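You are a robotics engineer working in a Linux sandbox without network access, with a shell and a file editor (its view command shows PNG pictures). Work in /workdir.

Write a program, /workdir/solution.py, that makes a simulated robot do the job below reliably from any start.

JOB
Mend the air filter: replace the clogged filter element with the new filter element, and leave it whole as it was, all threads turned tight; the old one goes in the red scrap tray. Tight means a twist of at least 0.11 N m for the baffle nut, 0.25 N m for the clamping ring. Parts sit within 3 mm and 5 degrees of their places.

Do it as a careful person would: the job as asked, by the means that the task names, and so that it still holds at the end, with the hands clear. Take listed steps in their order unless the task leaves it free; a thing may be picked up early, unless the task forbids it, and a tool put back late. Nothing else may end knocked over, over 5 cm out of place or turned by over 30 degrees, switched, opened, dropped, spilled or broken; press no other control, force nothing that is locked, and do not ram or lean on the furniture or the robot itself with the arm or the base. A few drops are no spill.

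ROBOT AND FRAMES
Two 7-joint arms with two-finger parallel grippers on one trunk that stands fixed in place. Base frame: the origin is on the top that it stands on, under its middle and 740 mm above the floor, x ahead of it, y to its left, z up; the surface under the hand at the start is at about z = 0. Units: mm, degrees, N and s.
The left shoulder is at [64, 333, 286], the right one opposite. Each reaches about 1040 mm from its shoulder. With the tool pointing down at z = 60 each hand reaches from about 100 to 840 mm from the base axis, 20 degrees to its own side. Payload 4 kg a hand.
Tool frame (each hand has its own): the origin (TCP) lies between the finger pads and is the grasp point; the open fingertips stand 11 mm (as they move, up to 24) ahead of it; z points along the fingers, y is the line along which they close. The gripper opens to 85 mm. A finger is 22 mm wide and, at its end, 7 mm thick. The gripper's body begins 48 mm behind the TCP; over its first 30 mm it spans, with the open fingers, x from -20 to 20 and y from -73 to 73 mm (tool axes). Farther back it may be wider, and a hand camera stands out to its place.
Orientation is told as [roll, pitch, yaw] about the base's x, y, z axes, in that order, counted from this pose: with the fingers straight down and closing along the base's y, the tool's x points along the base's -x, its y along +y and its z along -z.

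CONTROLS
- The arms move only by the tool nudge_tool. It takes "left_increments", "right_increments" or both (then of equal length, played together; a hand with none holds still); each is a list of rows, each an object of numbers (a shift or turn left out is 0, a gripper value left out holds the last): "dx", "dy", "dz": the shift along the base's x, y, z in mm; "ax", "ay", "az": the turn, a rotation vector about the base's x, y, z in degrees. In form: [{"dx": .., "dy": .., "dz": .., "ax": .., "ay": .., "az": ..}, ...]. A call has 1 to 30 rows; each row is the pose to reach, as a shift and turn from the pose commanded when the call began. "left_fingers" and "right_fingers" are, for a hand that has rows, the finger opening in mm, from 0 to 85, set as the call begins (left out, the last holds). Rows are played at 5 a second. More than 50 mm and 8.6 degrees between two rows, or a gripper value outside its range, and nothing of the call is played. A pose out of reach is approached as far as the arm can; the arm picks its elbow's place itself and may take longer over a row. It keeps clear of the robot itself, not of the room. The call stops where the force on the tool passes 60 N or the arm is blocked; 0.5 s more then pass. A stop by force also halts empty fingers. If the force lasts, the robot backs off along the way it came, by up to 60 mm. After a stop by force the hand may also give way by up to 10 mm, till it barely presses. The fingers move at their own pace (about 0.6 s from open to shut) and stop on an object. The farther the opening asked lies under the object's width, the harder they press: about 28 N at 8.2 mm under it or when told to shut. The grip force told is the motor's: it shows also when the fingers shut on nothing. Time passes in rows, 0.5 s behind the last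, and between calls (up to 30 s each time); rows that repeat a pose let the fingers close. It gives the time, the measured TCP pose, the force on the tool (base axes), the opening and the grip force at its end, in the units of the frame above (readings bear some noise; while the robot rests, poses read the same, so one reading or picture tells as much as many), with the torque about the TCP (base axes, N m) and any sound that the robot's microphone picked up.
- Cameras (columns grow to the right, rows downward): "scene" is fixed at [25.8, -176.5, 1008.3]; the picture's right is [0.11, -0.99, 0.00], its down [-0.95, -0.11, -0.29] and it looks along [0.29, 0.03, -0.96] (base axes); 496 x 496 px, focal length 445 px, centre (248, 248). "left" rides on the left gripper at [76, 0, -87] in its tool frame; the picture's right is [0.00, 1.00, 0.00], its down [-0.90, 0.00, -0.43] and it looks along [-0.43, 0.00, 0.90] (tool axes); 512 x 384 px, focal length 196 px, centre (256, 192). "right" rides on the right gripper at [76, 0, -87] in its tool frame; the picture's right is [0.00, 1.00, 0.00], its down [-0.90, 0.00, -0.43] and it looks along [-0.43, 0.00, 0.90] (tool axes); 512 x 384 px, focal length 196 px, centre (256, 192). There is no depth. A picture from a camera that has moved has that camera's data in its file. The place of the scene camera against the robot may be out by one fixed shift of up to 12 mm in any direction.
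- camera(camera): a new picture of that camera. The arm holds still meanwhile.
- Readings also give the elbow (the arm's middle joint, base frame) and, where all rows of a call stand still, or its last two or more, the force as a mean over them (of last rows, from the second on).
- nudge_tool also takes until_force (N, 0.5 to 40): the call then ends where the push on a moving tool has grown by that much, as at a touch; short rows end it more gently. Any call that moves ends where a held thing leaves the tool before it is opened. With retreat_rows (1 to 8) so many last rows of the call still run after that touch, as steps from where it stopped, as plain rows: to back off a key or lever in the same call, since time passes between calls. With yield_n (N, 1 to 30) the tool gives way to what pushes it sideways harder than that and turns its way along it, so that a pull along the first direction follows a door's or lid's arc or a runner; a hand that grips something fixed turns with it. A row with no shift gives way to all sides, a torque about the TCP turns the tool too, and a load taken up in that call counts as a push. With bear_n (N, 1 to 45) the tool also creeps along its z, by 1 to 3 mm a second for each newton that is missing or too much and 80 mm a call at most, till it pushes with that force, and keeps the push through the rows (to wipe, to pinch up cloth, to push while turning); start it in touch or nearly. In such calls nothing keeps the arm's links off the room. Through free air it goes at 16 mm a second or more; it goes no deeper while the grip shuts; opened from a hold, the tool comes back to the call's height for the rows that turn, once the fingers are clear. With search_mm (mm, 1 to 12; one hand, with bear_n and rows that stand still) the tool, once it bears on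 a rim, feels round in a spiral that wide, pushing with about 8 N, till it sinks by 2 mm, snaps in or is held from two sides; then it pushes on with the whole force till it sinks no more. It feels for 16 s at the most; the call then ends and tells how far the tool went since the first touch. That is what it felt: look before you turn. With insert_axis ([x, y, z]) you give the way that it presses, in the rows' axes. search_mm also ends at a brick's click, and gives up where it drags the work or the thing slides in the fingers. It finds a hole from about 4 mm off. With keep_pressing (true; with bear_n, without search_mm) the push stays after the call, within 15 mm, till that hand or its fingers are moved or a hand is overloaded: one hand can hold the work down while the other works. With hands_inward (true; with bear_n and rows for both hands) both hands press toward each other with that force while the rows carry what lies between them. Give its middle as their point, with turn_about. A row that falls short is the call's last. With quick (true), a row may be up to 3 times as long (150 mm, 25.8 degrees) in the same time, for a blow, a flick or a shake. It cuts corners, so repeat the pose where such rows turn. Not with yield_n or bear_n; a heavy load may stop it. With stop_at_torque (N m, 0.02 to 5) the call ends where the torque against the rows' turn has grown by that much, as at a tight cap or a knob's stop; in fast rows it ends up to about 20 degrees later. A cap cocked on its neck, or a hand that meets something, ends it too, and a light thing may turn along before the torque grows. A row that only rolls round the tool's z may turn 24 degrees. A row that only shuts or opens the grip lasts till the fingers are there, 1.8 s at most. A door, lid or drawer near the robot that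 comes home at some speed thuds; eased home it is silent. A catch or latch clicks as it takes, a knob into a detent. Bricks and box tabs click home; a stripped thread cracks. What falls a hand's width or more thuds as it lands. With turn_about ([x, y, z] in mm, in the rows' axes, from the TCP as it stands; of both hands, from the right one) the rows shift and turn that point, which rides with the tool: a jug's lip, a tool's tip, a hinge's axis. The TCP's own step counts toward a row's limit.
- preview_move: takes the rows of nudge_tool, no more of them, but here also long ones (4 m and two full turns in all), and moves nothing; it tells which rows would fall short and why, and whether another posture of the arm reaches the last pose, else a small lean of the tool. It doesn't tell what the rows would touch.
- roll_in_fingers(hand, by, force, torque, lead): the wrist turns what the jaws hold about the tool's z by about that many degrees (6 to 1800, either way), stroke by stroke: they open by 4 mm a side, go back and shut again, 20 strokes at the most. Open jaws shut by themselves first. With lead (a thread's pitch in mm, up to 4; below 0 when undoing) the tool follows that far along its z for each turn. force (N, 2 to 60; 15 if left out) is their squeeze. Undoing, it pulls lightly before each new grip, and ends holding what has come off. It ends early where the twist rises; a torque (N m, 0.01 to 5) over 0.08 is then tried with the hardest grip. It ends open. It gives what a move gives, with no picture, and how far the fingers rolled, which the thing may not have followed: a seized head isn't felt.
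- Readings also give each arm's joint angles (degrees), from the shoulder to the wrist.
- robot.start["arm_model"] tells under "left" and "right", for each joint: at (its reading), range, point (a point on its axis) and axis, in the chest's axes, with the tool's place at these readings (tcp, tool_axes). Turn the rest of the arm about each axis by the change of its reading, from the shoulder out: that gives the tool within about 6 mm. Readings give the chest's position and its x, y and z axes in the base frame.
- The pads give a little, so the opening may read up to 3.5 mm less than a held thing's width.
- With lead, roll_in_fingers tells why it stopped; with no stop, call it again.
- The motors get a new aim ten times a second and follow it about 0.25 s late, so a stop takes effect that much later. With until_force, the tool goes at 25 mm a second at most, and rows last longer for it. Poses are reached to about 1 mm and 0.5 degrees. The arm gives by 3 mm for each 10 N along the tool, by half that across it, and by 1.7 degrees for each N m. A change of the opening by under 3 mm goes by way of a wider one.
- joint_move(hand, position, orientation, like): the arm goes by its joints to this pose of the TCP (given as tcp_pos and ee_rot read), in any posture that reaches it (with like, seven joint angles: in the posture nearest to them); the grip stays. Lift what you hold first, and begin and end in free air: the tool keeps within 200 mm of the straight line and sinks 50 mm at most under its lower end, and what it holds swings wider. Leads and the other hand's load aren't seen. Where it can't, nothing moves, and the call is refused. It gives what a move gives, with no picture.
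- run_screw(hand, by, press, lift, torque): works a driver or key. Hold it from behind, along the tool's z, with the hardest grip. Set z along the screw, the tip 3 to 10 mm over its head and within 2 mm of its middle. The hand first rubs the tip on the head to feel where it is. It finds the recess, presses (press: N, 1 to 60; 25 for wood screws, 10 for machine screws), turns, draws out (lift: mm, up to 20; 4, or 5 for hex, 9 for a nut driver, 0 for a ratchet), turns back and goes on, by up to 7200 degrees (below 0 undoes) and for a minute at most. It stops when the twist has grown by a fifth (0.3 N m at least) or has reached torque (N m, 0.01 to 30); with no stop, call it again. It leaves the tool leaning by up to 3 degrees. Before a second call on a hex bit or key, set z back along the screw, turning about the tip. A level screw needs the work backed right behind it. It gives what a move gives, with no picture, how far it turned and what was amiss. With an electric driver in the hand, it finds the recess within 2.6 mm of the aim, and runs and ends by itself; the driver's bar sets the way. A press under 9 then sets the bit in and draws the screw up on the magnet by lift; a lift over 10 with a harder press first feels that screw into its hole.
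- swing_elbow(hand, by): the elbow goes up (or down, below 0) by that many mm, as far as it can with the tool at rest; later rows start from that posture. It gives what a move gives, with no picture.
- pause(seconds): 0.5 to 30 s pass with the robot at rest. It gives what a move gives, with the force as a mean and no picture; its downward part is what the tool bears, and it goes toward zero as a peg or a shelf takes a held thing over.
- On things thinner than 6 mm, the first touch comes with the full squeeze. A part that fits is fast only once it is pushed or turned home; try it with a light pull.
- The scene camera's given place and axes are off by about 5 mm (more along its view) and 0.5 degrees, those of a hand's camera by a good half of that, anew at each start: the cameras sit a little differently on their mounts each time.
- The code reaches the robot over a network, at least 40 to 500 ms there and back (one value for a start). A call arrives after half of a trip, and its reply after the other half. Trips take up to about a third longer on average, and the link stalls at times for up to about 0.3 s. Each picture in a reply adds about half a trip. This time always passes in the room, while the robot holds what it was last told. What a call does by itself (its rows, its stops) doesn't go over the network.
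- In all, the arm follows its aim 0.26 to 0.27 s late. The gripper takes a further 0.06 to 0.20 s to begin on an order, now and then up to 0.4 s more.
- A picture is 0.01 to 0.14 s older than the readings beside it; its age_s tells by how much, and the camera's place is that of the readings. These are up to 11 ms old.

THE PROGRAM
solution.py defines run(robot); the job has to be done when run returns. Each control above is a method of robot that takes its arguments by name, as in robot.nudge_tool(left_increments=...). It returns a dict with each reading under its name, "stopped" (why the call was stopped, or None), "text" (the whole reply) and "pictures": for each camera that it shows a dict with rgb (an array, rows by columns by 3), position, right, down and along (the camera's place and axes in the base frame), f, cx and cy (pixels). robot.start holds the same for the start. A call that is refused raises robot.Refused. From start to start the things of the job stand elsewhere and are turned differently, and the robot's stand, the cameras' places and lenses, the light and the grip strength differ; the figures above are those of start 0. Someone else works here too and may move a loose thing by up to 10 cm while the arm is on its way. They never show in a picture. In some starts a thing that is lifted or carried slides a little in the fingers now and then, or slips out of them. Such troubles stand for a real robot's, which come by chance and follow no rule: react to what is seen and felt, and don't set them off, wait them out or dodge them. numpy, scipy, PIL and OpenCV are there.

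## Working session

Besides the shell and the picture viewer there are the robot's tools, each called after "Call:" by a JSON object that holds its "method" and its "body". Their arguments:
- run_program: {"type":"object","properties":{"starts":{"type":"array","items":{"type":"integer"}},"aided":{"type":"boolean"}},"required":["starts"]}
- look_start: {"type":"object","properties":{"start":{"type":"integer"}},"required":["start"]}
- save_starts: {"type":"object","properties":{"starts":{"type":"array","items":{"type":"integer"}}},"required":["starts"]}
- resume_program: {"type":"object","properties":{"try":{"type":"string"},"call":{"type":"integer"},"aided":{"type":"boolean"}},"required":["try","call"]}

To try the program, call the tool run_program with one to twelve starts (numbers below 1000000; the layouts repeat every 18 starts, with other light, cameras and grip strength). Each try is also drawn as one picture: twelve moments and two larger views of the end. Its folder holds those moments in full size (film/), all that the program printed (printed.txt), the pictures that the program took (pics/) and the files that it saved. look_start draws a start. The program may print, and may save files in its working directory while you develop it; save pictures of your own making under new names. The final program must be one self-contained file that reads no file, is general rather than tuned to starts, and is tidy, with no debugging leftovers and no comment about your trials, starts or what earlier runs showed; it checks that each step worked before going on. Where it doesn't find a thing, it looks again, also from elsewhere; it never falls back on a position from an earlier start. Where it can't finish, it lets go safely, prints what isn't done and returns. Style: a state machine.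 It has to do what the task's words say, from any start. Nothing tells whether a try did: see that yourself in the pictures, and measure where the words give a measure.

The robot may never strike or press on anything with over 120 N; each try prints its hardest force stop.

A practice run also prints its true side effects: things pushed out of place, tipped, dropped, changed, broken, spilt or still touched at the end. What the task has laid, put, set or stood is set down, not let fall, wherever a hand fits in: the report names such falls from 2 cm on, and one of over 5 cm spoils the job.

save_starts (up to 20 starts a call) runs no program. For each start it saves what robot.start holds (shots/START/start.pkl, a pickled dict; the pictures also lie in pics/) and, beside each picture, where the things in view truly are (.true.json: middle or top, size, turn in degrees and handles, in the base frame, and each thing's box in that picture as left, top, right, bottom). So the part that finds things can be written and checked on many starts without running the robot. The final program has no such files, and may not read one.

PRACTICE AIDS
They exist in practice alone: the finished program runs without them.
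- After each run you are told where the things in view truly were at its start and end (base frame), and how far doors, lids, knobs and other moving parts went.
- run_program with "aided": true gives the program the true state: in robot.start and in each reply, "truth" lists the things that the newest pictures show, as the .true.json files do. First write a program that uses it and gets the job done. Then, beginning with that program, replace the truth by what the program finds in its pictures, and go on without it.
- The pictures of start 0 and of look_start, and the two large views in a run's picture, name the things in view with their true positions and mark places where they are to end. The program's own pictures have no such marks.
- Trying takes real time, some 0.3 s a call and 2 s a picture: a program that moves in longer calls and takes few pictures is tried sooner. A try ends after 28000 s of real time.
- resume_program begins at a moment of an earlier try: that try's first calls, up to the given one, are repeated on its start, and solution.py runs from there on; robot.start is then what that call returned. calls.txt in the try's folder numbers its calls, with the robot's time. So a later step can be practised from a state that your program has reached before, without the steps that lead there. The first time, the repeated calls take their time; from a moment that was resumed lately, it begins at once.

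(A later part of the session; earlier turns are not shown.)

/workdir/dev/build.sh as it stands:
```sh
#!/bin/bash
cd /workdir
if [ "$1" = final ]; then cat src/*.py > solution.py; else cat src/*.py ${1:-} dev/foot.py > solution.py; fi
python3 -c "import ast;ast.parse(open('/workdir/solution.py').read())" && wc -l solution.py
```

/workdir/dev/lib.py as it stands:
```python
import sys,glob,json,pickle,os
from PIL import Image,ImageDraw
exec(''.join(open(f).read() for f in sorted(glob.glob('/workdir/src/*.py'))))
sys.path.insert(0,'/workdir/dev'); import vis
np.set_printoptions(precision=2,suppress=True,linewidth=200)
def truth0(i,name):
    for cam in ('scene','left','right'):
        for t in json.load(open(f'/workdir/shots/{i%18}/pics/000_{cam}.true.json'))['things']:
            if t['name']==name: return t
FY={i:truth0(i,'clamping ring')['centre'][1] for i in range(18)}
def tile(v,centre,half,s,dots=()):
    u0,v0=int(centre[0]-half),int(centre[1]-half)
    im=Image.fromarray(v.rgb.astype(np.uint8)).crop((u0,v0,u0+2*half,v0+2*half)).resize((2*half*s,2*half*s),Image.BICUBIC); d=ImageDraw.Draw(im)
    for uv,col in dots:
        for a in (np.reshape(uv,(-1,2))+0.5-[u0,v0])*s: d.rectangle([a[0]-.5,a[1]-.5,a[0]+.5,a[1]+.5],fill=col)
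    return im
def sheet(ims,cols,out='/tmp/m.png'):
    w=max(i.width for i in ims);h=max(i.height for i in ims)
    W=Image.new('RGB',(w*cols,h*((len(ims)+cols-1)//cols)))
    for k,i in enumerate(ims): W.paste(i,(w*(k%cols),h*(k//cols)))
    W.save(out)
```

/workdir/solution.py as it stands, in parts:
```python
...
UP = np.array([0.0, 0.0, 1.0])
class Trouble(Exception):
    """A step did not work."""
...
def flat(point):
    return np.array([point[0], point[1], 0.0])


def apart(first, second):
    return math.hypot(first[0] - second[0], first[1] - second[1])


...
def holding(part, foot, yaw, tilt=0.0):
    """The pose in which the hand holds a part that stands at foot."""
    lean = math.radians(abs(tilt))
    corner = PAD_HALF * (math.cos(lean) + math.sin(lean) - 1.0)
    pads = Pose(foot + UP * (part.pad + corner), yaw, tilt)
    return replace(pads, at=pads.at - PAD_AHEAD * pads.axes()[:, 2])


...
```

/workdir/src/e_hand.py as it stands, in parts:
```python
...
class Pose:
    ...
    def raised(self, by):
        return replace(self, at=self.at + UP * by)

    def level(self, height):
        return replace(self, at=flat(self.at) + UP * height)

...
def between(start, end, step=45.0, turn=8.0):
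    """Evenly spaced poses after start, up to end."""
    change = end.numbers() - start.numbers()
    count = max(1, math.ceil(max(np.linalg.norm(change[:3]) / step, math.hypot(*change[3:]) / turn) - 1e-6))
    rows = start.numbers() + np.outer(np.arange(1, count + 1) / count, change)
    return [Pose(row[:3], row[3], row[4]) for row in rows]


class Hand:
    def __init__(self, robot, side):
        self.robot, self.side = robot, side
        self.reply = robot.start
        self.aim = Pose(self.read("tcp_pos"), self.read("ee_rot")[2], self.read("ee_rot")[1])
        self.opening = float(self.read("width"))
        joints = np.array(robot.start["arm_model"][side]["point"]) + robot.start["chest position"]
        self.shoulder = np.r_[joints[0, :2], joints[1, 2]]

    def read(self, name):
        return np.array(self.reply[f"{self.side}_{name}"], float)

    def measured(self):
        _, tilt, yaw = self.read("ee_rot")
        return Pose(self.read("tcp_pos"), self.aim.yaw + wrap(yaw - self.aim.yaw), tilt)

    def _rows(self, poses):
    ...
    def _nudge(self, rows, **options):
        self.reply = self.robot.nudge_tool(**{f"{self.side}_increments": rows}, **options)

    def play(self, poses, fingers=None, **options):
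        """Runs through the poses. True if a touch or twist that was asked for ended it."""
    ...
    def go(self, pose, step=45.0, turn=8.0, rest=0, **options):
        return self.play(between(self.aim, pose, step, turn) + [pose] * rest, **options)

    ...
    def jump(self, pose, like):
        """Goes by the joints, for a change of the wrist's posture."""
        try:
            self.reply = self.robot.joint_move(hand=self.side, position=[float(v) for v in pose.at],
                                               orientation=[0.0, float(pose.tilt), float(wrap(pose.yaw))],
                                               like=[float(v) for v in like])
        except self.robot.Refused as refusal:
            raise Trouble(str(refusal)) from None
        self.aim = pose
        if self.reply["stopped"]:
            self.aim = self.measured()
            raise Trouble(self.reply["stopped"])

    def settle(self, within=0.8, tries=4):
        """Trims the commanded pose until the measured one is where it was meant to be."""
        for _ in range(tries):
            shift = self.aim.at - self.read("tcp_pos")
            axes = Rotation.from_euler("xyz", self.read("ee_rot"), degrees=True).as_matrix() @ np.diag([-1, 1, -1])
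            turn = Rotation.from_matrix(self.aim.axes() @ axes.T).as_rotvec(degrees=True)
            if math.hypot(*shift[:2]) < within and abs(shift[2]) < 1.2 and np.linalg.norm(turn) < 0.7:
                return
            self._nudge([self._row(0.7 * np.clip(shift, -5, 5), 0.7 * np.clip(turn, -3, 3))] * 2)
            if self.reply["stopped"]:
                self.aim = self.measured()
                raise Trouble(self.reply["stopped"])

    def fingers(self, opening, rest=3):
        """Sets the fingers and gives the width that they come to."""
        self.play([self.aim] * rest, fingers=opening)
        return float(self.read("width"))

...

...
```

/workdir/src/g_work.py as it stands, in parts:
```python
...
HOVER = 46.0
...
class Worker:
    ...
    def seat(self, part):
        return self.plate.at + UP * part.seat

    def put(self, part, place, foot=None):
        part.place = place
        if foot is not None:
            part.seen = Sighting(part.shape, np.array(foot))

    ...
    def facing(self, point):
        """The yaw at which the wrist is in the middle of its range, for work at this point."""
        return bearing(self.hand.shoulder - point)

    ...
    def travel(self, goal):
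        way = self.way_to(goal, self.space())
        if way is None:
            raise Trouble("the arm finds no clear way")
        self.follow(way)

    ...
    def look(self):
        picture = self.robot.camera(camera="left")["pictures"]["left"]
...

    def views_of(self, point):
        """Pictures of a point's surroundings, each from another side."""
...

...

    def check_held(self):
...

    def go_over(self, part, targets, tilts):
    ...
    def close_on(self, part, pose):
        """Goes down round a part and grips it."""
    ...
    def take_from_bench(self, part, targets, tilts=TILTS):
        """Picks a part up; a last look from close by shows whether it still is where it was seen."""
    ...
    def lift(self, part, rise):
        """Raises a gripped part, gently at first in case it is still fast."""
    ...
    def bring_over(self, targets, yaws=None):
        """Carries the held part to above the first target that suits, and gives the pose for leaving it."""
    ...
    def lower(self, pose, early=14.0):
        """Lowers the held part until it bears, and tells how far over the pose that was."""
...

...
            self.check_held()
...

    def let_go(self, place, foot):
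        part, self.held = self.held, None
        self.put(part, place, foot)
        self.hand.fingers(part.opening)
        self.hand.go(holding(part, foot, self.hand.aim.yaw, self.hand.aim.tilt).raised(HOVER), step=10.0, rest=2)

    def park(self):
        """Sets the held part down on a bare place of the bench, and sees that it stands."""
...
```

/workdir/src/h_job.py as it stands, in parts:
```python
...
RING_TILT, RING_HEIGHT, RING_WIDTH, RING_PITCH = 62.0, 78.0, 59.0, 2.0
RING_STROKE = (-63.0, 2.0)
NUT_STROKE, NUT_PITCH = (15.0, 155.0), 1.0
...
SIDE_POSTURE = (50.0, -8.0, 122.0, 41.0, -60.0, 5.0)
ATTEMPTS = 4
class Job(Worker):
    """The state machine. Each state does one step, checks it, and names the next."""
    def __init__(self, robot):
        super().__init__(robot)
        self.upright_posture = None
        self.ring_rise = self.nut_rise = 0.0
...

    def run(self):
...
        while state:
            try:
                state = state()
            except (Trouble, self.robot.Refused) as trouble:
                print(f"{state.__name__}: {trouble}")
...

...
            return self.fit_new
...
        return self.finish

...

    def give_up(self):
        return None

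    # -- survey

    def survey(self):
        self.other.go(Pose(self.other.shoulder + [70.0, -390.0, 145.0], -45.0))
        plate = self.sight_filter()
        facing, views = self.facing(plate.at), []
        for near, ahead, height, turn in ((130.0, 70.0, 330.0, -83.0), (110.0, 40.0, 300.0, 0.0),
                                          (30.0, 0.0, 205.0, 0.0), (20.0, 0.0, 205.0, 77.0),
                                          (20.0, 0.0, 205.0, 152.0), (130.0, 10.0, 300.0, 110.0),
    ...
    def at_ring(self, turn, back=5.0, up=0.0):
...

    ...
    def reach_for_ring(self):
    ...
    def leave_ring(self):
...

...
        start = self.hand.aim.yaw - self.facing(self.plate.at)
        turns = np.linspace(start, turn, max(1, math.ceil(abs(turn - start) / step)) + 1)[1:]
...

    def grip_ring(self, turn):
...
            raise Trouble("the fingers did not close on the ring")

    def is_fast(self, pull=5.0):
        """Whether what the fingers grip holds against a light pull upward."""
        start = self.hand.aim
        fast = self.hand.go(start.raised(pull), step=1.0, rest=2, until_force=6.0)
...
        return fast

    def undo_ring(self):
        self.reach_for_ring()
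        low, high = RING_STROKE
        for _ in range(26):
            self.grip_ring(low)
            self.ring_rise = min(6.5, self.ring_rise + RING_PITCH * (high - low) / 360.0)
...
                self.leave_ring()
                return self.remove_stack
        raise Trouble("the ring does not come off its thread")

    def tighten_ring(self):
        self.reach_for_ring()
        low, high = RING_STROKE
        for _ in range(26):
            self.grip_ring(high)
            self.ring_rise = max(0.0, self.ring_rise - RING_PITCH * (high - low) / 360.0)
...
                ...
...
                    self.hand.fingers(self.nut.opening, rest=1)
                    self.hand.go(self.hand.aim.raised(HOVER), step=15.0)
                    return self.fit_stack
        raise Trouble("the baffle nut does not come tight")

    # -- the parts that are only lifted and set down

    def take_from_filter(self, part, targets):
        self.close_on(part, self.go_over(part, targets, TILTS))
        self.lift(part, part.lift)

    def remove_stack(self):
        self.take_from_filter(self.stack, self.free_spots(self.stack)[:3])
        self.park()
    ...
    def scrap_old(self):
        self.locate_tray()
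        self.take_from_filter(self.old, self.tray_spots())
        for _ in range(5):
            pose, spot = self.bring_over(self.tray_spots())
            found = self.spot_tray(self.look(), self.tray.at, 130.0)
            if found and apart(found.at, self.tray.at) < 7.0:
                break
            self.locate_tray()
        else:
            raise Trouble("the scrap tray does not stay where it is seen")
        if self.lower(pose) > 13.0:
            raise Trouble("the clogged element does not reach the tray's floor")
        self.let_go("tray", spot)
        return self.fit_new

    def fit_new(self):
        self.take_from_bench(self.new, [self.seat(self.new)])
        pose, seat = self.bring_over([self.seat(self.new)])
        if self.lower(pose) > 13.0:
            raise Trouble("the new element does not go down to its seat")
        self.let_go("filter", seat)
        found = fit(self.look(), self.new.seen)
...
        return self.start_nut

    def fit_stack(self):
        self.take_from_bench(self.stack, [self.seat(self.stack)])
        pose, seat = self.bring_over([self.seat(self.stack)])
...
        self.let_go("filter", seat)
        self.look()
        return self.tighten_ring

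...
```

```bash
cd /workdir; python3 - <<'EOF'
import re
def sub(p,a,b,cnt=1):
    s=open(p).read(); assert a in s,(p,a); open(p,'w').write(s.replace(a,b,cnt))
def cut(p,a,b,new=''):
    s=open(p).read(); i=s.index(a); j=s.index(b,i) if b else len(s); open(p,'w').write(s[:i]+new+s[j:])
p='src/e_hand.py'
cut(p,'class Lost(Trouble)','class Hand')
sub(p,'''                if stop and "left the tool" in stop:
                    raise Lost("the part slipped out of the fingers")
''','')
sub(p,'''raise (Lost if "left the tool" in self.reply["stopped"] else Trouble)(self.reply["stopped"])''','raise Trouble(self.reply["stopped"])')
sub(p,'def settle(self, within=0.6, tries=5)','def settle(self, within=0.8, tries=4)')
cut(p,'    def wait(self',None,'''    def feel(self, width, force):
        """Presses down and feels round in a spiral for the hole or the seat."""
        self._nudge(self._rows([self.aim] * 3), bear_n=force, search_mm=width, insert_axis=[0.0, 0.0, -1.0])
        self.aim = replace(self.aim, at=self.read("tcp_pos"))

    def tighten(self, by, lead, torque):
        """Rolls what is between the fingers clockwise. True if the twist rose to this torque."""
        self.reply = self.robot.roll_in_fingers(hand=self.side, by=by, lead=lead, torque=torque)
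        self.aim, self.opening = replace(self.measured(), tilt=self.aim.tilt), float(self.read("width"))
        return "rose to the torque" in (self.reply["stopped"] or "")


''')
p='src/g_work.py'
sub(p,'''        if self.held and self.hand.read("width") < self.held.width - 5.0:
            raise Lost(f"the {self.held.name} slipped out of the fingers")
''','''        if self.held and self.slipped():
            raise Trouble(f"the {self.held.name} slipped out of the fingers")
''')
sub(p,'''    def check_held(self):''','''    def slipped(self):
        return self.hand.read("width") < self.held.width - 5.0

    def check_held(self):''')
sub(p,'''    def let_go(self''','''    def seat_held(self, pose, early):
        """Lowers the held part on to the filter, feeling for its seat if it bears too soon."""
        if self.lower(pose, early) > 2.5:
            self.hand.feel(3.0, 6.0)
            self.check_held()
        if self.hand.read("tcp_pos")[2] - pose.at[2] > early - 3.0 or apart(self.hand.aim.at, pose.at) > 6.0:
            raise Trouble(f"the {self.held.name} does not go down to its seat")

    def let_go(self''')

p='src/h_job.py'
sub(p,'''RING_TIGHT, RING_AIM = 0.25, 0.55
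NUT_TIGHT, NUT_AIM = 0.11, 0.18
''','''RING_TWIST, NUT_TWIST = 0.5, 0.17
''')
cut(p,'        self.ring_rise = self.nut_rise = 0.0','    # -- survey','''        self.ring_rise = self.nut_rise = 0.0
        self.ring_free, self.ring_tight, self.nut_tight = False, False, False

    def run(self):
        state, failures = self.survey, []
        while state:
            try:
                state = state()
            except (Trouble, self.robot.Refused) as trouble:
                print(f"{state.__name__}: {trouble}")
                failures.append(state)
                state = self.recover if failures.count(state) < ATTEMPTS else self.give_up

    def next_step(self):
        """The state that follows from where the parts are."""
        if self.bench is None:
            return self.survey
        if self.old.place != "tray":
            if self.stack.place == "filter":
                return self.remove_stack if self.ring_free else self.undo_ring
            return self.remove_nut if self.nut.place == "filter" else self.scrap_old
        if self.new.place != "filter":
            return self.fit_new
        if not self.nut_tight:
            return self.tighten_nut if self.nut.place == "filter" else self.start_nut
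        if not self.ring_tight:
            return self.tighten_ring if self.stack.place == "filter" else self.fit_stack
        return self.finish

    def recover(self):
        raise RuntimeError("recover")

    def give_up(self):
        return None

''')
cut(p,'    def swing_round_ring','    # -- the parts that are only','''    def swing_round_ring(self, turn, step=8.0, up=0.0, wait=0, **options):
        start = self.hand.aim.yaw - self.facing(self.plate.at)
        turns = np.linspace(start, turn, max(1, math.ceil(abs(turn - start) / step)) + 1)[1:]
        return self.hand.play([self.hand.aim] * wait + [self.at_ring(value, up=up) for value in turns], **options)

    def grip_ring(self, turn):
        self.swing_round_ring(turn, step=8.3, wait=3, fingers=75.0)
        if abs(self.hand.fingers(RING_WIDTH - 10.0, rest=1) - RING_WIDTH) > 3.5:
            raise Trouble("the fingers did not close on the ring")

    def is_fast(self, pull=5.0):
        """Whether what the fingers grip holds against a light pull upward."""
        start = self.hand.aim
        fast = self.hand.go(start.raised(pull), step=1.0, rest=2, until_force=6.0)
        self.hand.go(start, step=3.0)
        return fast

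    def undo_ring(self):
        self.reach_for_ring()
        low, high = RING_STROKE
        for _ in range(26):
            self.grip_ring(low)
            self.ring_rise = min(6.5, self.ring_rise + RING_PITCH * (high - low) / 360.0)
            self.swing_round_ring(high)
            if self.ring_rise > 5.3 and not self.is_fast():
                self.ring_free = True
                self.leave_ring()
                return self.remove_stack
        raise Trouble("the ring does not come off its thread")

    def tighten_ring(self):
        self.reach_for_ring()
        low, high = RING_STROKE
        for _ in range(26):
            self.grip_ring(high)
            self.ring_rise = max(0.0, self.ring_rise - RING_PITCH * (high - low) / 360.0)
            step = 8.0 if self.ring_rise > 1.5 else 5.0
            if self.swing_round_ring(low, step, up=-0.4, stop_at_torque=0.25) and self.ring_rise < 3.0:
                self.grip_ring(high - 20.0)
                if self.swing_round_ring(high - 49.0, step=1.0, stop_at_torque=RING_TWIST):
                    self.ring_tight = True
                    self.leave_ring()
                    return self.finish
        raise Trouble("the ring does not come tight")

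    # -- the baffle nut, which the hand takes from above

    def at_nut(self, turn, up=0.0):
        foot = self.seat(self.nut) + UP * (self.nut_rise + up)
        return holding(self.nut, foot, self.facing(self.plate.at) + turn)

    def reach_for_nut(self, turn):
        if apart(self.hand.aim.at, self.plate.at) > 5.0 or self.hand.aim.at[2] > self.at_nut(turn, 15.0).at[2]:
            self.hand.fingers(self.nut.opening, rest=1)
            self.travel(self.at_nut(turn, HOVER))
            self.close_on(self.nut, self.at_nut(turn))

    def open_round_nut(self, turn):
        start = replace(self.at_nut(turn), yaw=self.hand.aim.yaw)
        self.hand.play([start] * 3 + between(start, self.at_nut(turn), turn=23.5), fingers=36.0)

    def grip_nut(self, turn):
        self.open_round_nut(turn)
        if abs(self.hand.fingers(self.nut.width - 12.0, rest=1) - self.nut.width) > 3.0:
            raise Trouble("the fingers did not close on the baffle nut")

    def remove_nut(self):
        low, high = NUT_STROKE
        self.reach_for_nut(low)
        for _ in range(24):
            self.nut_rise = min(6.5, self.nut_rise + NUT_PITCH * (high - low) / 360.0)
            self.hand.go(self.at_nut(high), turn=8.5 if self.nut_rise < 0.5 else 20.0)
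            if self.nut_rise > 5.3 and not self.is_fast():
                self.off_centre = 0.0
                self.lift(self.nut, self.nut.lift - self.nut_rise)
                self.park()
                return self.scrap_old
            self.grip_nut(low)
        raise Trouble("the baffle nut does not come off its thread")

    def start_nut(self):
        low, high = NUT_STROKE
        self.take_from_bench(self.nut, [self.seat(self.nut)], tilts=(0.0,))
        pose, _ = self.bring_over([self.seat(self.nut)], yaws=[self.facing(self.plate.at) + high])
        self.seat_held(pose.raised(self.nut_rise), early=16.0)
        start = self.hand.aim
        self.hand.go(replace(start.raised(-1.2), yaw=start.yaw - (high - low)), turn=10.0, rest=1)
        if not self.is_fast():
            raise Trouble("the baffle nut does not take the thread")
        self.nut_rise -= NUT_PITCH * (high - low) / 360.0
        self.held = None
        self.put(self.nut, "filter", self.seat(self.nut))
        return self.tighten_nut

    def tighten_nut(self):
        low, high = NUT_STROKE
        self.reach_for_nut(high)
        for _ in range(24):
            self.grip_nut(high)
            self.nut_rise = max(0.0, self.nut_rise - NUT_PITCH * (high - low) / 360.0)
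            turn = 20.0 if self.nut_rise > 1.0 else 10.0
            seated = self.hand.go(self.at_nut(low, -0.4), turn=turn, stop_at_torque=0.1)
            if (seated and self.nut_rise < 2.0) or self.nut_rise == 0.0:
                self.open_round_nut(high - 30.0)
                if self.hand.tighten(90.0, NUT_PITCH, NUT_TWIST):
                    self.nut_tight = True
                    self.hand.fingers(self.nut.opening, rest=1)
                    self.hand.go(self.hand.aim.raised(HOVER), step=15.0)
                    return self.fit_stack
        raise Trouble("the baffle nut does not come tight")

''')
sub(p,'''        if self.lower(pose) > 13.0:
            raise Trouble("the new element does not go down to its seat")
''','''        if self.lower(pose) > 13.0:
            raise Trouble("the new element does not go down to its seat")
''')
sub(p,'''        print("stack over", self.lower(pose, early=22.0))
''','''        self.seat_held(pose.raised(1.4), early=20.0)
''')
sub(p,'''        print("new", found.at, found.score)''','''        note("new", found.at, found.score)''')
EOF
cat > dev/x2.py <<'EOF'
def recover(self):
    lost = self.held and self.slipped()
    near = self.hand.aim.at
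    if lost:
        self.put(self.held, 'lost'); self.held = None
        self.hand.fingers(60.0); self.hand.play([self.hand.aim]*10)
        self.hand.go(self.hand.aim.level(max(200.0, self.hand.aim.at[2])))
        for k, v in enumerate(self.views_of(flat(near))):
            if k == 2: break
    else:
        self.look()
    return None
Job.recover = recover
EOF
dev/build.sh dev/x2.py; python3 -m pyflakes solution.py 2>/dev/null | head; grep -n "Lost\|\.twist\|\.wait(\|\.force(" src/*.py
```

```text
1314 solution.py
```

```bash
cd /workdir; grep -c "def seat_held\|def next_step\|def feel" solution.py; tail -5 solution.py
```

```text
3
            job.run()
        else:
            _run(proxy)
    except Exception:
        note(traceback.format_exc()); raise
```

Call:
{"method": "run_program", "body": {"starts": [1,2,6,7,9,10,11,13,14,16], "aided": true}}

```text
start 1: the program ran to its end; ended at 210 s after 103 calls; force stops 0; side effects: filter bowl is still touched; picture: runs/021_start1/film.png
truly, at the start (base frame, mm): new filter element middle [299.0, -264.0, 16.0], turned 162.0 degrees; filter bowl middle [200.0, -250.0, 111.0], turned -90.0 degrees; bowl guard middle [200.0, -250.0, 97.0], turned -90.0 degrees; baffle nut middle [200.0, -250.0, 106.0], turned -90.0 degrees; clamping ring middle [200.0, -250.0, 68.0], turned -90.0 degrees; clogged filter element middle [200.0, -250.0, 80.0], turned -90.0 degrees; red scrap tray top [260.0, -385.0, 4.0], turned -90.0 degrees; leaflet middle [518.0, -241.0, 133.0], turned -90.0 degrees; scrap tray middle [260.0, -385.0, 13.0], turned -90.0 degrees; piping chart middle [544.0, 200.0, 133.0], turned -90.0 degrees; black tube plug middle [241.0, -44.0, 7.0], turned -90.0 degrees
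truly, at the end (base frame, mm): new filter element middle [299.0, -264.0, 16.0], turned 162.0 degrees; filter bowl middle [200.0, -250.0, 111.0], turned -91.0 degrees; bowl guard middle [200.0, -250.0, 97.0], turned -91.0 degrees; baffle nut middle [200.0, -250.0, 106.0], turned -90.0 degrees; clamping ring middle [200.0, -250.0, 74.0], turned -48.0 degrees; clogged filter element middle [200.0, -250.0, 80.0], turned -90.0 degrees; red scrap tray top [260.0, -385.0, 4.0], turned -90.0 degrees; scrap tray middle [260.0, -385.0, 13.0], turned -90.0 degrees; blue tube plug middle [189.0, -53.0, 7.0], turned -90.0 degrees; black tube plug middle [241.0, -44.0, 7.0], turned -90.0 degrees; black tube plug middle [137.0, -41.0, 7.0], turned -90.0 degrees; blue tube plug middle [85.0, -51.0, 7.0], turned -90.0 degrees; leaflet middle [518.0, -241.0, 133.0], turned -90.0 degrees
remove_stack: the bowl with its guard and ring does not come away

start 2: the program ran to its end; ended at 790 s after 383 calls; force stops 0; side effects: none; picture: runs/021_start2/film.png
truly, at the start (base frame, mm): new filter element middle [116.0, -214.0, 16.0], turned 102.0 degrees; filter bowl middle [200.0, -250.0, 111.0], turned -90.0 degrees; bowl guard middle [200.0, -250.0, 97.0], turned -90.0 degrees; baffle nut middle [200.0, -250.0, 106.0], turned -90.0 degrees; clamping ring middle [200.0, -250.0, 68.0], turned -90.0 degrees; red scrap tray top [260.0, -385.0, 4.0], turned -90.0 degrees; scrap tray middle [260.0, -385.0, 13.0], turned -90.0 degrees; leaflet middle [530.0, -256.0, 133.0], turned -91.0 degrees
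truly, at the end (base frame, mm): filter bowl middle [200.0, -250.0, 111.0], turned -89.0 degrees; bowl guard middle [200.0, -250.0, 97.0], turned -91.0 degrees; baffle nut middle [200.0, -250.0, 106.0], turned 16.0 degrees; clamping ring middle [200.0, -250.0, 68.0], turned -54.0 degrees; clogged filter element middle [260.0, -388.0, 20.0], turned 18.0 degrees; red scrap tray top [260.0, -385.0, 4.0], turned -90.0 degrees; blue tube plug middle [189.0, -53.0, 7.0], turned -90.0 degrees; black tube plug middle [241.0, -44.0, 7.0], turned -90.0 degrees; black tube plug middle [137.0, -41.0, 7.0], turned -90.0 degrees; blue tube plug middle [85.0, -51.0, 7.0], turned -90.0 degrees; scrap tray middle [260.0, -385.0, 13.0], turned -90.0 degrees; leaflet middle [530.0, -256.0, 133.0], turned -91.0 degrees

start 6: the program ran to its end; ended at 351 s after 174 calls; force stops 0; side effects: filter baffle is still touched; picture: runs/021_start6/film.png
truly, at the start (base frame, mm): new filter element middle [95.0, -235.0, 16.0], turned -46.0 degrees; filter bowl middle [200.0, -250.0, 111.0], turned -90.0 degrees; bowl guard middle [200.0, -250.0, 97.0], turned -90.0 degrees; baffle nut middle [200.0, -250.0, 106.0], turned -90.0 degrees; clamping ring middle [200.0, -250.0, 68.0], turned -90.0 degrees; clogged filter element middle [200.0, -250.0, 80.0], turned -90.0 degrees; red scrap tray top [260.0, -385.0, 4.0], turned -90.0 degrees; leaflet middle [530.0, -258.0, 133.0], turned -89.0 degrees; scrap tray middle [260.0, -385.0, 13.0], turned -90.0 degrees
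truly, at the end (base frame, mm): new filter element middle [95.0, -235.0, 16.0], turned -46.0 degrees; filter bowl middle [341.0, -252.0, 51.0], turned -93.0 degrees; bowl guard middle [340.0, -251.0, 37.0], turned -94.0 degrees; baffle nut middle [200.0, -250.0, 112.0], turned -6.0 degrees; clamping ring middle [340.0, -252.0, 10.0], turned -47.0 degrees; clogged filter element middle [200.0, -250.0, 80.0], turned -90.0 degrees; red scrap tray top [260.0, -385.0, 4.0], turned -90.0 degrees; scrap tray middle [260.0, -385.0, 13.0], turned -90.0 degrees; blue tube plug middle [189.0, -53.0, 7.0], turned -90.0 degrees; black tube plug middle [137.0, -41.0, 7.0], turned -90.0 degrees; blue tube plug middle [85.0, -51.0, 7.0], turned -90.0 degrees; leaflet middle [530.0, -258.0, 133.0], turned -89.0 degrees; leaflet middle [419.0, -170.0, -197.0], turned -90.0 degrees
remove_nut: the baffle nut does not come away

start 7: the program ran to its end; ended at 818 s after 380 calls; force stops 0; side effects: none; picture: runs/021_start7/film.png
truly, at the start (base frame, mm): new filter element middle [300.0, -283.0, 16.0], turned 77.0 degrees; filter bowl middle [200.0, -300.0, 111.0], turned -90.0 degrees; bowl guard middle [200.0, -300.0, 97.0], turned -90.0 degrees; baffle nut middle [200.0, -300.0, 106.0], turned -90.0 degrees; clamping ring middle [200.0, -300.0, 68.0], turned -90.0 degrees; red scrap tray top [260.0, -435.0, 4.0], turned -90.0 degrees; scrap tray middle [260.0, -435.0, 13.0], turned -90.0 degrees; leaflet middle [527.0, -299.0, 133.0], turned -89.0 degrees; piping chart middle [544.0, 150.0, 133.0], turned -90.0 degrees
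truly, at the end (base frame, mm): filter bowl middle [200.0, -300.0, 111.0], turned -105.0 degrees; bowl guard middle [200.0, -300.0, 97.0], turned -105.0 degrees; baffle nut middle [200.0, -300.0, 106.0], turned -9.0 degrees; clamping ring middle [200.0, -300.0, 68.0], turned -97.0 degrees; clogged filter element middle [261.0, -436.0, 20.0], turned -29.0 degrees; red scrap tray top [260.0, -435.0, 4.0], turned -90.0 degrees; blue tube plug middle [189.0, -103.0, 7.0], turned -90.0 degrees; black tube plug middle [241.0, -94.0, 7.0], turned -90.0 degrees; black tube plug middle [137.0, -91.0, 7.0], turned -90.0 degrees; blue tube plug middle [85.0, -101.0, 7.0], turned -90.0 degrees; scrap tray middle [260.0, -435.0, 13.0], turned -90.0 degrees; leaflet middle [527.0, -299.0, 133.0], turned -89.0 degrees

start 9: the program ran to its end; ended at 789 s after 376 calls; force stops 0; side effects: none; picture: runs/021_start9/film.png
truly, at the start (base frame, mm): new filter element middle [344.0, -152.0, 16.0], turned 50.0 degrees; filter bowl middle [200.0, -250.0, 111.0], turned -90.0 degrees; bowl guard middle [200.0, -250.0, 97.0], turned -90.0 degrees; baffle nut middle [200.0, -250.0, 106.0], turned -90.0 degrees; clamping ring middle [200.0, -250.0, 68.0], turned -90.0 degrees; red scrap tray top [260.0, -385.0, 4.0], turned -90.0 degrees; scrap tray middle [260.0, -385.0, 13.0], turned -90.0 degrees; leaflet middle [527.0, -254.0, 133.0], turned -90.0 degrees
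truly, at the end (base frame, mm): filter bowl middle [199.0, -250.0, 111.0], turned -136.0 degrees; bowl guard middle [200.0, -250.0, 97.0], turned -136.0 degrees; baffle nut middle [200.0, -250.0, 106.0], turned 111.0 degrees; clamping ring middle [200.0, -250.0, 68.0], turned -113.0 degrees; clogged filter element middle [260.0, -386.0, 20.0], turned 25.0 degrees; red scrap tray top [260.0, -385.0, 4.0], turned -90.0 degrees; blue tube plug middle [189.0, -53.0, 7.0], turned -90.0 degrees; black tube plug middle [241.0, -44.0, 7.0], turned -90.0 degrees; black tube plug middle [137.0, -41.0, 7.0], turned -90.0 degrees; blue tube plug middle [85.0, -51.0, 7.0], turned -90.0 degrees; scrap tray middle [260.0, -385.0, 13.0], turned -90.0 degrees; leaflet middle [527.0, -254.0, 133.0], turned -90.0 degrees

start 10: the program ran to its end; ended at 474 s after 240 calls; force stops 0; side effects: none; picture: runs/021_start10/film.png
truly, at the start (base frame, mm): new filter element middle [74.0, -202.0, 16.0], turned -51.0 degrees; filter bowl middle [200.0, -200.0, 111.0], turned -90.0 degrees; bowl guard middle [200.0, -200.0, 97.0], turned -90.0 degrees; baffle nut middle [200.0, -200.0, 106.0], turned -90.0 degrees; clamping ring middle [200.0, -200.0, 68.0], turned -90.0 degrees; red scrap tray top [260.0, -335.0, 4.0], turned -90.0 degrees; leaflet middle [529.0, -195.0, 133.0], turned -90.0 degrees; scrap tray middle [260.0, -335.0, 13.0], turned -90.0 degrees
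truly, at the end (base frame, mm): new filter element middle [74.0, -202.0, 16.0], turned -51.0 degrees; filter bowl middle [340.0, -200.0, 51.0], turned -92.0 degrees; bowl guard middle [340.0, -200.0, 37.0], turned -92.0 degrees; baffle nut middle [90.0, -100.0, 10.0], turned -20.0 degrees; clamping ring middle [339.0, -200.0, 10.0], turned -81.0 degrees; clogged filter element middle [260.0, -333.0, 20.0], turned 2.0 degrees; red scrap tray top [260.0, -335.0, 4.0], turned -90.0 degrees; blue tube plug middle [85.0, -1.0, 7.0], turned -90.0 degrees; black tube plug middle [137.0, 9.0, 7.0], turned -90.0 degrees; scrap tray middle [260.0, -335.0, 13.0], turned -90.0 degrees; blue tube plug middle [189.0, -3.0, 7.0], turned -90.0 degrees; leaflet middle [529.0, -195.0, 133.0], turned -90.0 degrees
fit_new: the new element does not stay where it is seen

start 11: the program ran to its end; ended at 12 s after 14 calls; force stops 0; side effects: none; picture: runs/021_start11/film.png
truly, at the start (base frame, mm): new filter element middle [244.0, -170.0, 16.0], turned 180.0 degrees; filter bowl middle [200.0, -300.0, 111.0], turned -90.0 degrees; bowl guard middle [200.0, -300.0, 97.0], turned -90.0 degrees; baffle nut middle [200.0, -300.0, 106.0], turned -90.0 degrees; clamping ring middle [200.0, -300.0, 68.0], turned -90.0 degrees; red scrap tray top [260.0, -435.0, 4.0], turned -90.0 degrees; piping chart middle [544.0, 150.0, 133.0], turned -90.0 degrees; leaflet middle [514.0, -306.0, 133.0], turned -90.0 degrees; scrap tray middle [260.0, -435.0, 13.0], turned -90.0 degrees; black tube plug middle [241.0, -94.0, 7.0], turned -90.0 degrees
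truly, at the end (base frame, mm): new filter element middle [244.0, -170.0, 16.0], turned 180.0 degrees; filter bowl middle [200.0, -300.0, 111.0], turned -90.0 degrees; bowl guard middle [200.0, -300.0, 97.0], turned -90.0 degrees; baffle nut middle [200.0, -300.0, 106.0], turned -90.0 degrees; clamping ring middle [200.0, -300.0, 68.0], turned -90.0 degrees; red scrap tray top [260.0, -435.0, 4.0], turned -90.0 degrees; scrap tray middle [260.0, -435.0, 13.0], turned -90.0 degrees; blue tube plug middle [189.0, -103.0, 7.0], turned -90.0 degrees; black tube plug middle [241.0, -94.0, 7.0], turned -90.0 degrees; black tube plug middle [137.0, -91.0, 7.0], turned -90.0 degrees; blue tube plug middle [85.0, -101.0, 7.0], turned -90.0 degrees; leaflet middle [514.0, -306.0, 133.0], turned -90.0 degrees
survey: a pose was out of the arm's reach

start 13: the program ran to its end; ended at 500 s after 252 calls; force stops 0; side effects: none; picture: runs/021_start13/film.png
truly, at the start (base frame, mm): new filter element middle [89.0, -240.0, 16.0], turned 112.0 degrees; filter bowl middle [200.0, -250.0, 111.0], turned -90.0 degrees; bowl guard middle [200.0, -250.0, 97.0], turned -90.0 degrees; baffle nut middle [200.0, -250.0, 106.0], turned -90.0 degrees; clamping ring middle [200.0, -250.0, 68.0], turned -90.0 degrees; clogged filter element middle [200.0, -250.0, 80.0], turned -90.0 degrees; red scrap tray top [260.0, -385.0, 4.0], turned -90.0 degrees; leaflet middle [531.0, -240.0, 133.0], turned -90.0 degrees; scrap tray middle [260.0, -385.0, 13.0], turned -90.0 degrees; black tube plug middle [241.0, -44.0, 7.0], turned -90.0 degrees
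truly, at the end (base frame, mm): new filter element middle [200.0, -250.0, 80.0], turned 107.0 degrees; filter bowl middle [340.0, -249.0, 51.0], turned -94.0 degrees; bowl guard middle [340.0, -249.0, 37.0], turned -94.0 degrees; baffle nut middle [157.0, -75.0, 10.0], turned -9.0 degrees; clamping ring middle [341.0, -248.0, 10.0], turned -75.0 degrees; clogged filter element middle [260.0, -386.0, 20.0], turned 17.0 degrees; red scrap tray top [260.0, -385.0, 4.0], turned -90.0 degrees; scrap tray middle [260.0, -385.0, 13.0], turned -90.0 degrees; blue tube plug middle [189.0, -53.0, 7.0], turned -90.0 degrees; black tube plug middle [241.0, -44.0, 7.0], turned -90.0 degrees; black tube plug middle [137.0, -41.0, 7.0], turned -90.0 degrees; blue tube plug middle [85.0, -51.0, 7.0], turned -90.0 degrees; leaflet middle [531.0, -240.0, 133.0], turned -90.0 degrees
start_nut: stopped in row 11 (left hand): the held thing left the tool; the commanded pose is now the measured one

start 14: the program ran to its end; ended at 800 s after 384 calls; force stops 0; side effects: none; picture: runs/021_start14/film.png
truly, at the start (base frame, mm): new filter element middle [302.0, -162.0, 16.0], turned -140.0 degrees; filter bowl middle [200.0, -300.0, 111.0], turned -90.0 degrees; bowl guard middle [200.0, -300.0, 97.0], turned -90.0 degrees; baffle nut middle [200.0, -300.0, 106.0], turned -90.0 degrees; clamping ring middle [200.0, -300.0, 68.0], turned -90.0 degrees; red scrap tray top [314.0, -280.0, 4.0], turned 0.0 degrees; leaflet middle [524.0, -310.0, 133.0], turned -90.0 degrees; piping chart middle [544.0, 150.0, 133.0], turned -90.0 degrees
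truly, at the end (base frame, mm): filter bowl middle [200.0, -300.0, 111.0], turned -45.0 degrees; bowl guard middle [200.0, -300.0, 97.0], turned -45.0 degrees; baffle nut middle [200.0, -300.0, 106.0], turned 73.0 degrees; clamping ring middle [200.0, -300.0, 68.0], turned -48.0 degrees; clogged filter element middle [314.0, -281.0, 20.0], turned -110.0 degrees; red scrap tray top [314.0, -280.0, 4.0], turned 0.0 degrees; scrap tray middle [314.0, -280.0, 13.0], turned 0.0 degrees; blue tube plug middle [189.0, -103.0, 7.0], turned -90.0 degrees; black tube plug middle [241.0, -94.0, 7.0], turned -90.0 degrees; black tube plug middle [137.0, -91.0, 7.0], turned -90.0 degrees; blue tube plug middle [85.0, -101.0, 7.0], turned -90.0 degrees; leaflet middle [524.0, -310.0, 133.0], turned -90.0 degrees

start 16: the program ran to its end; ended at 28 s after 26 calls; force stops 0; side effects: none; picture: runs/021_start16/film.png
truly, at the start (base frame, mm): new filter element middle [306.0, -266.0, 16.0], turned -92.0 degrees; filter bowl middle [200.0, -350.0, 111.0], turned -90.0 degrees; bowl guard middle [200.0, -350.0, 97.0], turned -90.0 degrees; baffle nut middle [200.0, -350.0, 106.0], turned -90.0 degrees; clamping ring middle [200.0, -350.0, 68.0], turned -90.0 degrees; red scrap tray top [260.0, -485.0, 4.0], turned -90.0 degrees; leaflet middle [524.0, -349.0, 133.0], turned -91.0 degrees; scrap tray middle [260.0, -485.0, 13.0], turned -90.0 degrees; piping chart middle [544.0, 100.0, 133.0], turned -90.0 degrees
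truly, at the end (base frame, mm): new filter element middle [306.0, -266.0, 16.0], turned -92.0 degrees; filter bowl middle [200.0, -350.0, 111.0], turned -90.0 degrees; bowl guard middle [200.0, -350.0, 97.0], turned -90.0 degrees; baffle nut middle [200.0, -350.0, 106.0], turned -90.0 degrees; clamping ring middle [200.0, -350.0, 68.0], turned -90.0 degrees; red scrap tray top [260.0, -485.0, 4.0], turned -90.0 degrees; black tube plug middle [241.0, -144.0, 7.0], turned -90.0 degrees; blue tube plug middle [189.0, -153.0, 7.0], turned -90.0 degrees; leaflet middle [524.0, -349.0, 133.0], turned -91.0 degrees; black tube plug middle [137.0, -141.0, 7.0], turned -90.0 degrees; piping chart middle [544.0, 100.0, 133.0], turned -90.0 degrees; blue tube plug middle [85.0, -151.0, 7.0], turned -90.0 degrees
undo_ring: the arm finds no clear way
```

```bash
cd /workdir; for d in runs/021_*; do echo $d $(stat -c %y $d/solution.py | cut -c12-19) $(stat -c %y $d/log.txt | cut -c12-19) $(grep '^## STATE' $d/log.txt | tail -1); done
```

```text
runs/021_start1 22:16:37 22:20:30 ## STATE recover after call 102
runs/021_start10 22:16:36 22:24:54 ## STATE recover after call 239
runs/021_start11 22:16:18 22:16:36 ## STATE recover after call 13
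runs/021_start13 22:16:58 22:25:20 ## STATE recover after call 239
runs/021_start14 22:16:18 22:30:29 ## STATE finish after call 383
runs/021_start16 22:16:18 22:16:56 ## STATE recover after call 25
runs/021_start2 22:16:37 22:30:22 ## STATE finish after call 382
runs/021_start6 22:16:18 22:22:43 ## STATE recover after call 173
runs/021_start7 22:16:39 22:30:50 ## STATE finish after call 379
runs/021_start9 22:16:56 22:30:47 ## STATE finish after call 375
```

```bash
cd /workdir; for x in "1 88 102" "6 162 173" "11 8 13" "16 20 25"; do set -- $x; echo "== $1"; W=175 dev/lg 021_start$1 $2 $3 | sed 's/the force on the tool changed by as much as.*/TOUCH/; s/(left hand): //'; done
```

```text
== 1
88 181 undo_ring>leave_ring>fingers [198.9,-245.2,84.1] [0.2,62.1,105.6] w 80.2 F [-0.2,-0.2,0.2] Tz -0.01
89 183 undo_ring>leave_ring>swing_round_ring [201.7,-245.8,84.1] [-0.5,62.0,80.1] w 80.2 F [0.1,0.5,-1.3] Tz 0.02
90 185 undo_ring>leave_ring [212.1,-183.0,117.2] [-0.4,62.1,80.2] w 85.2 F [1.1,0.7,0.5] Tz 0.0
91 186 undo_ring>leave_ring [212.3,-161.6,232.4] [-0.4,62.0,80.3] w 85.2 F [0.0,0.2,-0.4] Tz -0.04
92 195 undo_ring>leave_ring>jump [185.7,-191.3,230.6] [-0.1,-0.1,88.5] w 85.2 F [-0.3,-0.2,-0.3] Tz 0.02
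## STATE remove_stack after call 92
93 197 take_from_filter>go_over>fingers [185.6,-191.4,230.5] [-0.1,-0.1,88.5] w 62.4 F [0.2,0.8,0.4] Tz 0.04
95 199 take_from_filter>go_over>follow [200.2,-248.0,191.4] [-0.1,-0.1,88.5] w 62.4 F [1.1,0.3,0.3] Tz 0.02
96 200 take_from_filter>close_on>settle [200.3,-249.9,193.3] [-0.1,-0.1,88.5] w 62.4 F [1.0,0.4,0.1] Tz 0.01
97 203 remove_stack>take_from_filter>close_on [199.8,-250.9,147.5] [-0.1,-0.1,88.5] w 62.4 F [-1.2,0.3,0.8] Tz -0.01
98 204 take_from_filter>close_on>settle [199.8,-250.9,147.6] [-0.1,-0.1,88.5] w 62.4 F [-0.9,-1.3,0.1] Tz 0.0
99 205 take_from_filter>close_on>settle [200.3,-250.0,146.4] [0.1,0.4,89.0] w 62.4 F [0.0,-0.2,0.1] Tz 0.01
100 207 take_from_filter>close_on>fingers [200.6,-250.3,146.7] [0.1,0.4,89.0] w 40.2 F [-0.2,1.0,0.7] Tz 0.02 filbow[201,-250,111,-91,0] bowgua[200,-250,97,-91,0]
101 208 remove_stack>take_from_filter>lift [199.9,-249.5,152.9] [0.1,0.4,89.0] w 40.2 F [0.2,0.5,-1.7] Tz 0.0 filbow[200,-249,117,-91,0] bowgua[200,-249,103,-91,0] stopped in 
102 210 remove_stack>take_from_filter>lift [200.1,-249.9,147.1] [0.2,0.4,89.0] w 40.2 F [0.0,0.3,-0.9] Tz -0.02 filbow[200,-250,111,-91,0] bowgua[200,-250,97,-91,0]
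## remove_stack: the bowl with its guard and ring does not come away
## STATE recover after call 102
== 6
162 332 remove_nut>grip_nut>open_round_nut [200.5,-248.5,133.1] [-0.1,0.0,118.8] w 36.6 F [0.3,-1.1,0.3] Tz 0.02
163 333 remove_nut>grip_nut>fingers [199.3,-248.9,133.1] [0.0,0.0,118.8] w 22.5 F [-2.6,-0.5,-0.2] Tz 0.01
164 335 remove_nut [200.0,-250.8,133.4] [-0.1,-0.8,-101.4] w 22.5 F [-3.3,-4.3,-1.0] Tz 0.01 bafnut[200,-250,112,-147,0]
165 337 remove_nut>is_fast [199.9,-251.0,133.4] [0.0,-0.4,-101.4] w 22.5 F [-2.0,-2.0,0.2] Tz 0.03 stopped in row 5 TOUCH
166 338 remove_nut>is_fast [199.9,-251.0,133.4] [0.0,-0.4,-101.3] w 22.5 F [-3.2,-2.9,1.0] Tz -0.05
167 341 remove_nut>grip_nut>open_round_nut [201.6,-248.0,132.4] [0.0,-0.1,118.7] w 36.4 F [0.2,0.9,-0.3] Tz -0.01
168 343 remove_nut>grip_nut>fingers [199.3,-249.0,133.3] [0.2,0.1,118.5] w 22.7 F [-2.4,-1.8,0.1] Tz -0.03
169 345 remove_nut [199.8,-250.6,134.8] [-0.1,-0.7,-101.0] w 22.7 F [-1.3,-3.5,-0.2] Tz 0.02 bafnut[200,-250,113,-6,0]
170 347 remove_nut>is_fast [201.1,-249.4,139.2] [0.0,-0.4,-101.1] w 22.7 F [0.5,-1.4,1.4] Tz -0.01 bafnut[201,-248,118,-7,0]
171 348 remove_nut>is_fast [200.3,-250.3,137.8] [-0.1,-0.7,-101.2] w 22.7 F [-0.3,-3.4,5.2] Tz -0.04 bafnut[200,-249,116,-7,0]
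172 349 remove_nut>lift [199.9,-251.0,133.6] [-0.1,-0.3,-101.2] w 22.7 F [-1.9,-3.6,1.3] Tz 0.01 bafnut[200,-250,112,-6,0] stopped in row 4 the force on the tool 
173 350 remove_nut>lift [200.0,-250.9,133.6] [-0.3,-0.5,-101.2] w 22.7 F [-0.4,-3.8,1.5] Tz 0.0
## remove_nut: the baffle nut does not come away
## STATE recover after call 173
== 11
8 survey>look PIC
10 10 survey [188.4,-278.2,206.1] [-0.1,-0.1,102.0] w 85.2 F [0.2,1.3,0.8] Tz -0.02
11 survey>look PIC
13 12 survey [188.3,-280.6,205.0] [-0.1,-0.1,117.4] w 85.2 F [0.2,-0.2,-0.3] Tz -0.01 left hand out of reach, approached as far as the arm can: row 3 (row 3: the arm would mee
## survey: a pose was out of the arm's reach
## STATE recover after call 13
== 16
20 survey>look PIC
22 23 survey [341.9,-156.9,330.4] [-0.1,0.0,177.5] w 85.3 F [-0.5,-0.2,-0.5] Tz -0.02
23 survey>look PIC
## STATE undo_ring after call 23
24 travel>way_to>can_follow preview left hand would fall short: row 5, 6 (row 5: the arm would meet the other arm; short by 7.0 mm and 0.0 degrees; no clear posture reaches th
25 travel>way_to>can_follow preview left hand would fall short: row 3, 4 (row 3: the arm would meet the other arm; short by 6.0 mm and 2.0 degrees; no clear posture reaches th
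## undo_ring: the arm finds no clear way
## STATE recover after call 25
```

```bash
cd /workdir; ls -d runs/021_start1*; for x in "10 214 239" "13 234 252"; do set -- $x; echo "== $1"; W=190 dev/lg 021_start$1 $2 $3 | sed 's/the force on the tool changed by as much as.*/TOUCH/; s/(left hand): //' | cut -d' ' -f1,3-5,12-; done
```

```text
runs/021_start1
runs/021_start10
runs/021_start11
runs/021_start13
runs/021_start14
runs/021_start16
== 10
214 PIC
215 PIC
217 locate>views_of>follow [24.8,-173.9,150.9] [-0.2,0.2,151.6]
218 PIC
219 take_from_bench>go_over>fingers [24.8,-173.9,150.6] [-0.2,0.2,151.7]
221 take_from_bench>go_over>follow [74.2,-199.5,82.3] [-0.5,-8.1,-133.3]
222 PIC
223 PIC
225 locate>views_of>follow [25.2,-173.9,149.6] [-0.3,-0.1,151.4]
226 PIC
227 take_from_bench>go_over>fingers [25.3,-173.9,149.6] [-0.3,-0.1,151.5]
229 take_from_bench>go_over>follow [74.3,-198.5,82.3] [-0.3,-8.0,-133.3]
230 PIC
231 PIC
233 locate>views_of>follow [24.3,-174.4,149.9] [-0.2,0.1,151.7]
234 PIC
235 take_from_bench>go_over>fingers [24.4,-174.4,149.9] [-0.2,0.1,151.7]
237 take_from_bench>go_over>follow [74.5,-198.5,82.7] [-0.1,-8.2,-133.5]
238 PIC
239 PIC
## the new element seen
## recover after call
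== 13
234 start_nut>take_from_bench>close_on [59.9,-149.0,30.9] [-0.1,-0.1,-119.7]
235 take_from_bench>close_on>fingers [60.0,-149.0,31.0] [-0.1,-0.1,-119.7] bafnut[60,-150,10,-11,0]
236 start_nut>take_from_bench>lift [59.8,-148.4,41.0] [-0.1,-0.1,-119.7] bafnut[59,-149,20,-11,0]
237 start_nut>take_from_bench>lift [60.0,-149.4,77.5] [-0.1,-0.1,-119.7] bafnut[60,-150,57,-11,0]
239 start_nut>bring_over>follow [199.4,-247.3,164.0] [-0.2,0.3,-101.3] bafnut[157,-75,10,-9,0] heard: thud stopped in row 11 the held thing le
## stopped in row tool; the commanded pose is now the measured one
## recover after call
240 recover>fingers [198.8,-247.7,164.6] [-0.1,0.2,-101.3]
241 recover [198.8,-247.7,164.5] [-0.1,0.2,-101.3]
242 recover [197.6,-245.7,199.5] [-0.1,0.2,-101.3]
244 recover>views_of>follow [198.1,-246.9,205.2] [-0.4,-0.1,-106.5]
245 PIC
247 recover>views_of>follow [227.6,-154.7,205.2] [-0.2,-0.1,94.6]
248 recover>views_of>follow [198.8,-248.8,205.6] [0.0,-0.1,-16.7]
249 PIC
251 recover>views_of>follow [197.8,-246.8,205.7] [-0.1,-0.1,73.3]
252 PIC
```

```bash
cd /workdir; W=175 dev/lg 021_start1/ 2>/dev/null; awk '$1>=78 && $1<=88' runs/021_start1/log.txt | cut -c1-170 | sed 's/the force on the tool changed by as much as.*/TOUCH/'; ls runs/021_start10/pics | grep png | tail -5; python3 - <<'EOF'
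exec(open('/workdir/dev/lib.py').read())
fs=sorted(glob.glob('/workdir/runs/021_start10/pics/*_left.png'))[-4:-2]+sorted(glob.glob('/workdir/runs/021_start13/pics/*_left.png'))[-3:]+sorted(glob.glob('/workdir/runs/021_start2/pics/*_left.png'))[-1:]
sheet([Image.open(f).convert('RGB') for f in fs],3)
EOF
```

```text
78 163 undo_ring>grip_ring>swing_round_ring [204.5,-247.0,83.2] [0.0,61.9,40.6] w 74.9 F [-0.8,-0.2,-0.4] Tz 0.0
79 164 undo_ring>grip_ring>fingers [203.7,-247.0,83.7] [0.0,61.9,40.6] w 59.4 F [-1.0,2.6,0.2] Tz -0.02 clarin[200,-250,74,-178,0]
80 166 undo_ring>swing_round_ring [198.9,-245.6,84.1] [0.0,62.1,105.5] w 59.4 F [-1.8,-0.5,0.8] Tz -0.07 clarin[200,-250,74,-113,0]
81 168 undo_ring>is_fast [198.9,-245.6,84.1] [0.0,62.1,105.5] w 59.4 F [-0.6,1.8,-0.9] Tz 0.02 stopped in row 5 (left hand): TOUCH
82 169 undo_ring>is_fast [198.9,-245.6,84.1] [0.0,62.1,105.5] w 59.4 F [-1.8,1.5,-0.5] Tz 0.05
83 173 undo_ring>grip_ring>swing_round_ring [204.1,-246.7,82.3] [0.2,62.1,40.7] w 75.4 F [0.4,-0.4,0.8] Tz 0.01
84 174 undo_ring>grip_ring>fingers [204.0,-246.9,82.7] [0.1,62.2,40.6] w 59.1 F [0.7,-0.1,0.5] Tz 0.01
85 176 undo_ring>swing_round_ring [198.9,-245.3,84.3] [0.2,62.1,105.8] w 59.1 F [-0.4,-0.1,-0.6] Tz 0.05 clarin[200,-250,76,-48,0]
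86 178 undo_ring>is_fast [199.8,-245.2,89.0] [0.2,62.2,105.7] w 59.1 F [-0.7,0.2,0.3] Tz 0.01 clarin[201,-250,80,-48,0]
87 180 undo_ring>is_fast [199.0,-245.2,82.9] [0.1,62.1,105.6] w 59.1 F [-0.5,-1.0,-1.6] Tz 0.01 clarin[200,-250,74,-48,0]
88 181 undo_ring>leave_ring>fingers [198.9,-245.2,84.1] [0.2,62.1,105.6] w 80.2 F [-0.2,-0.2,0.2] Tz -0.01
271_left.png
275_left.png
279_left.png
280_left.png
281_left.png
```

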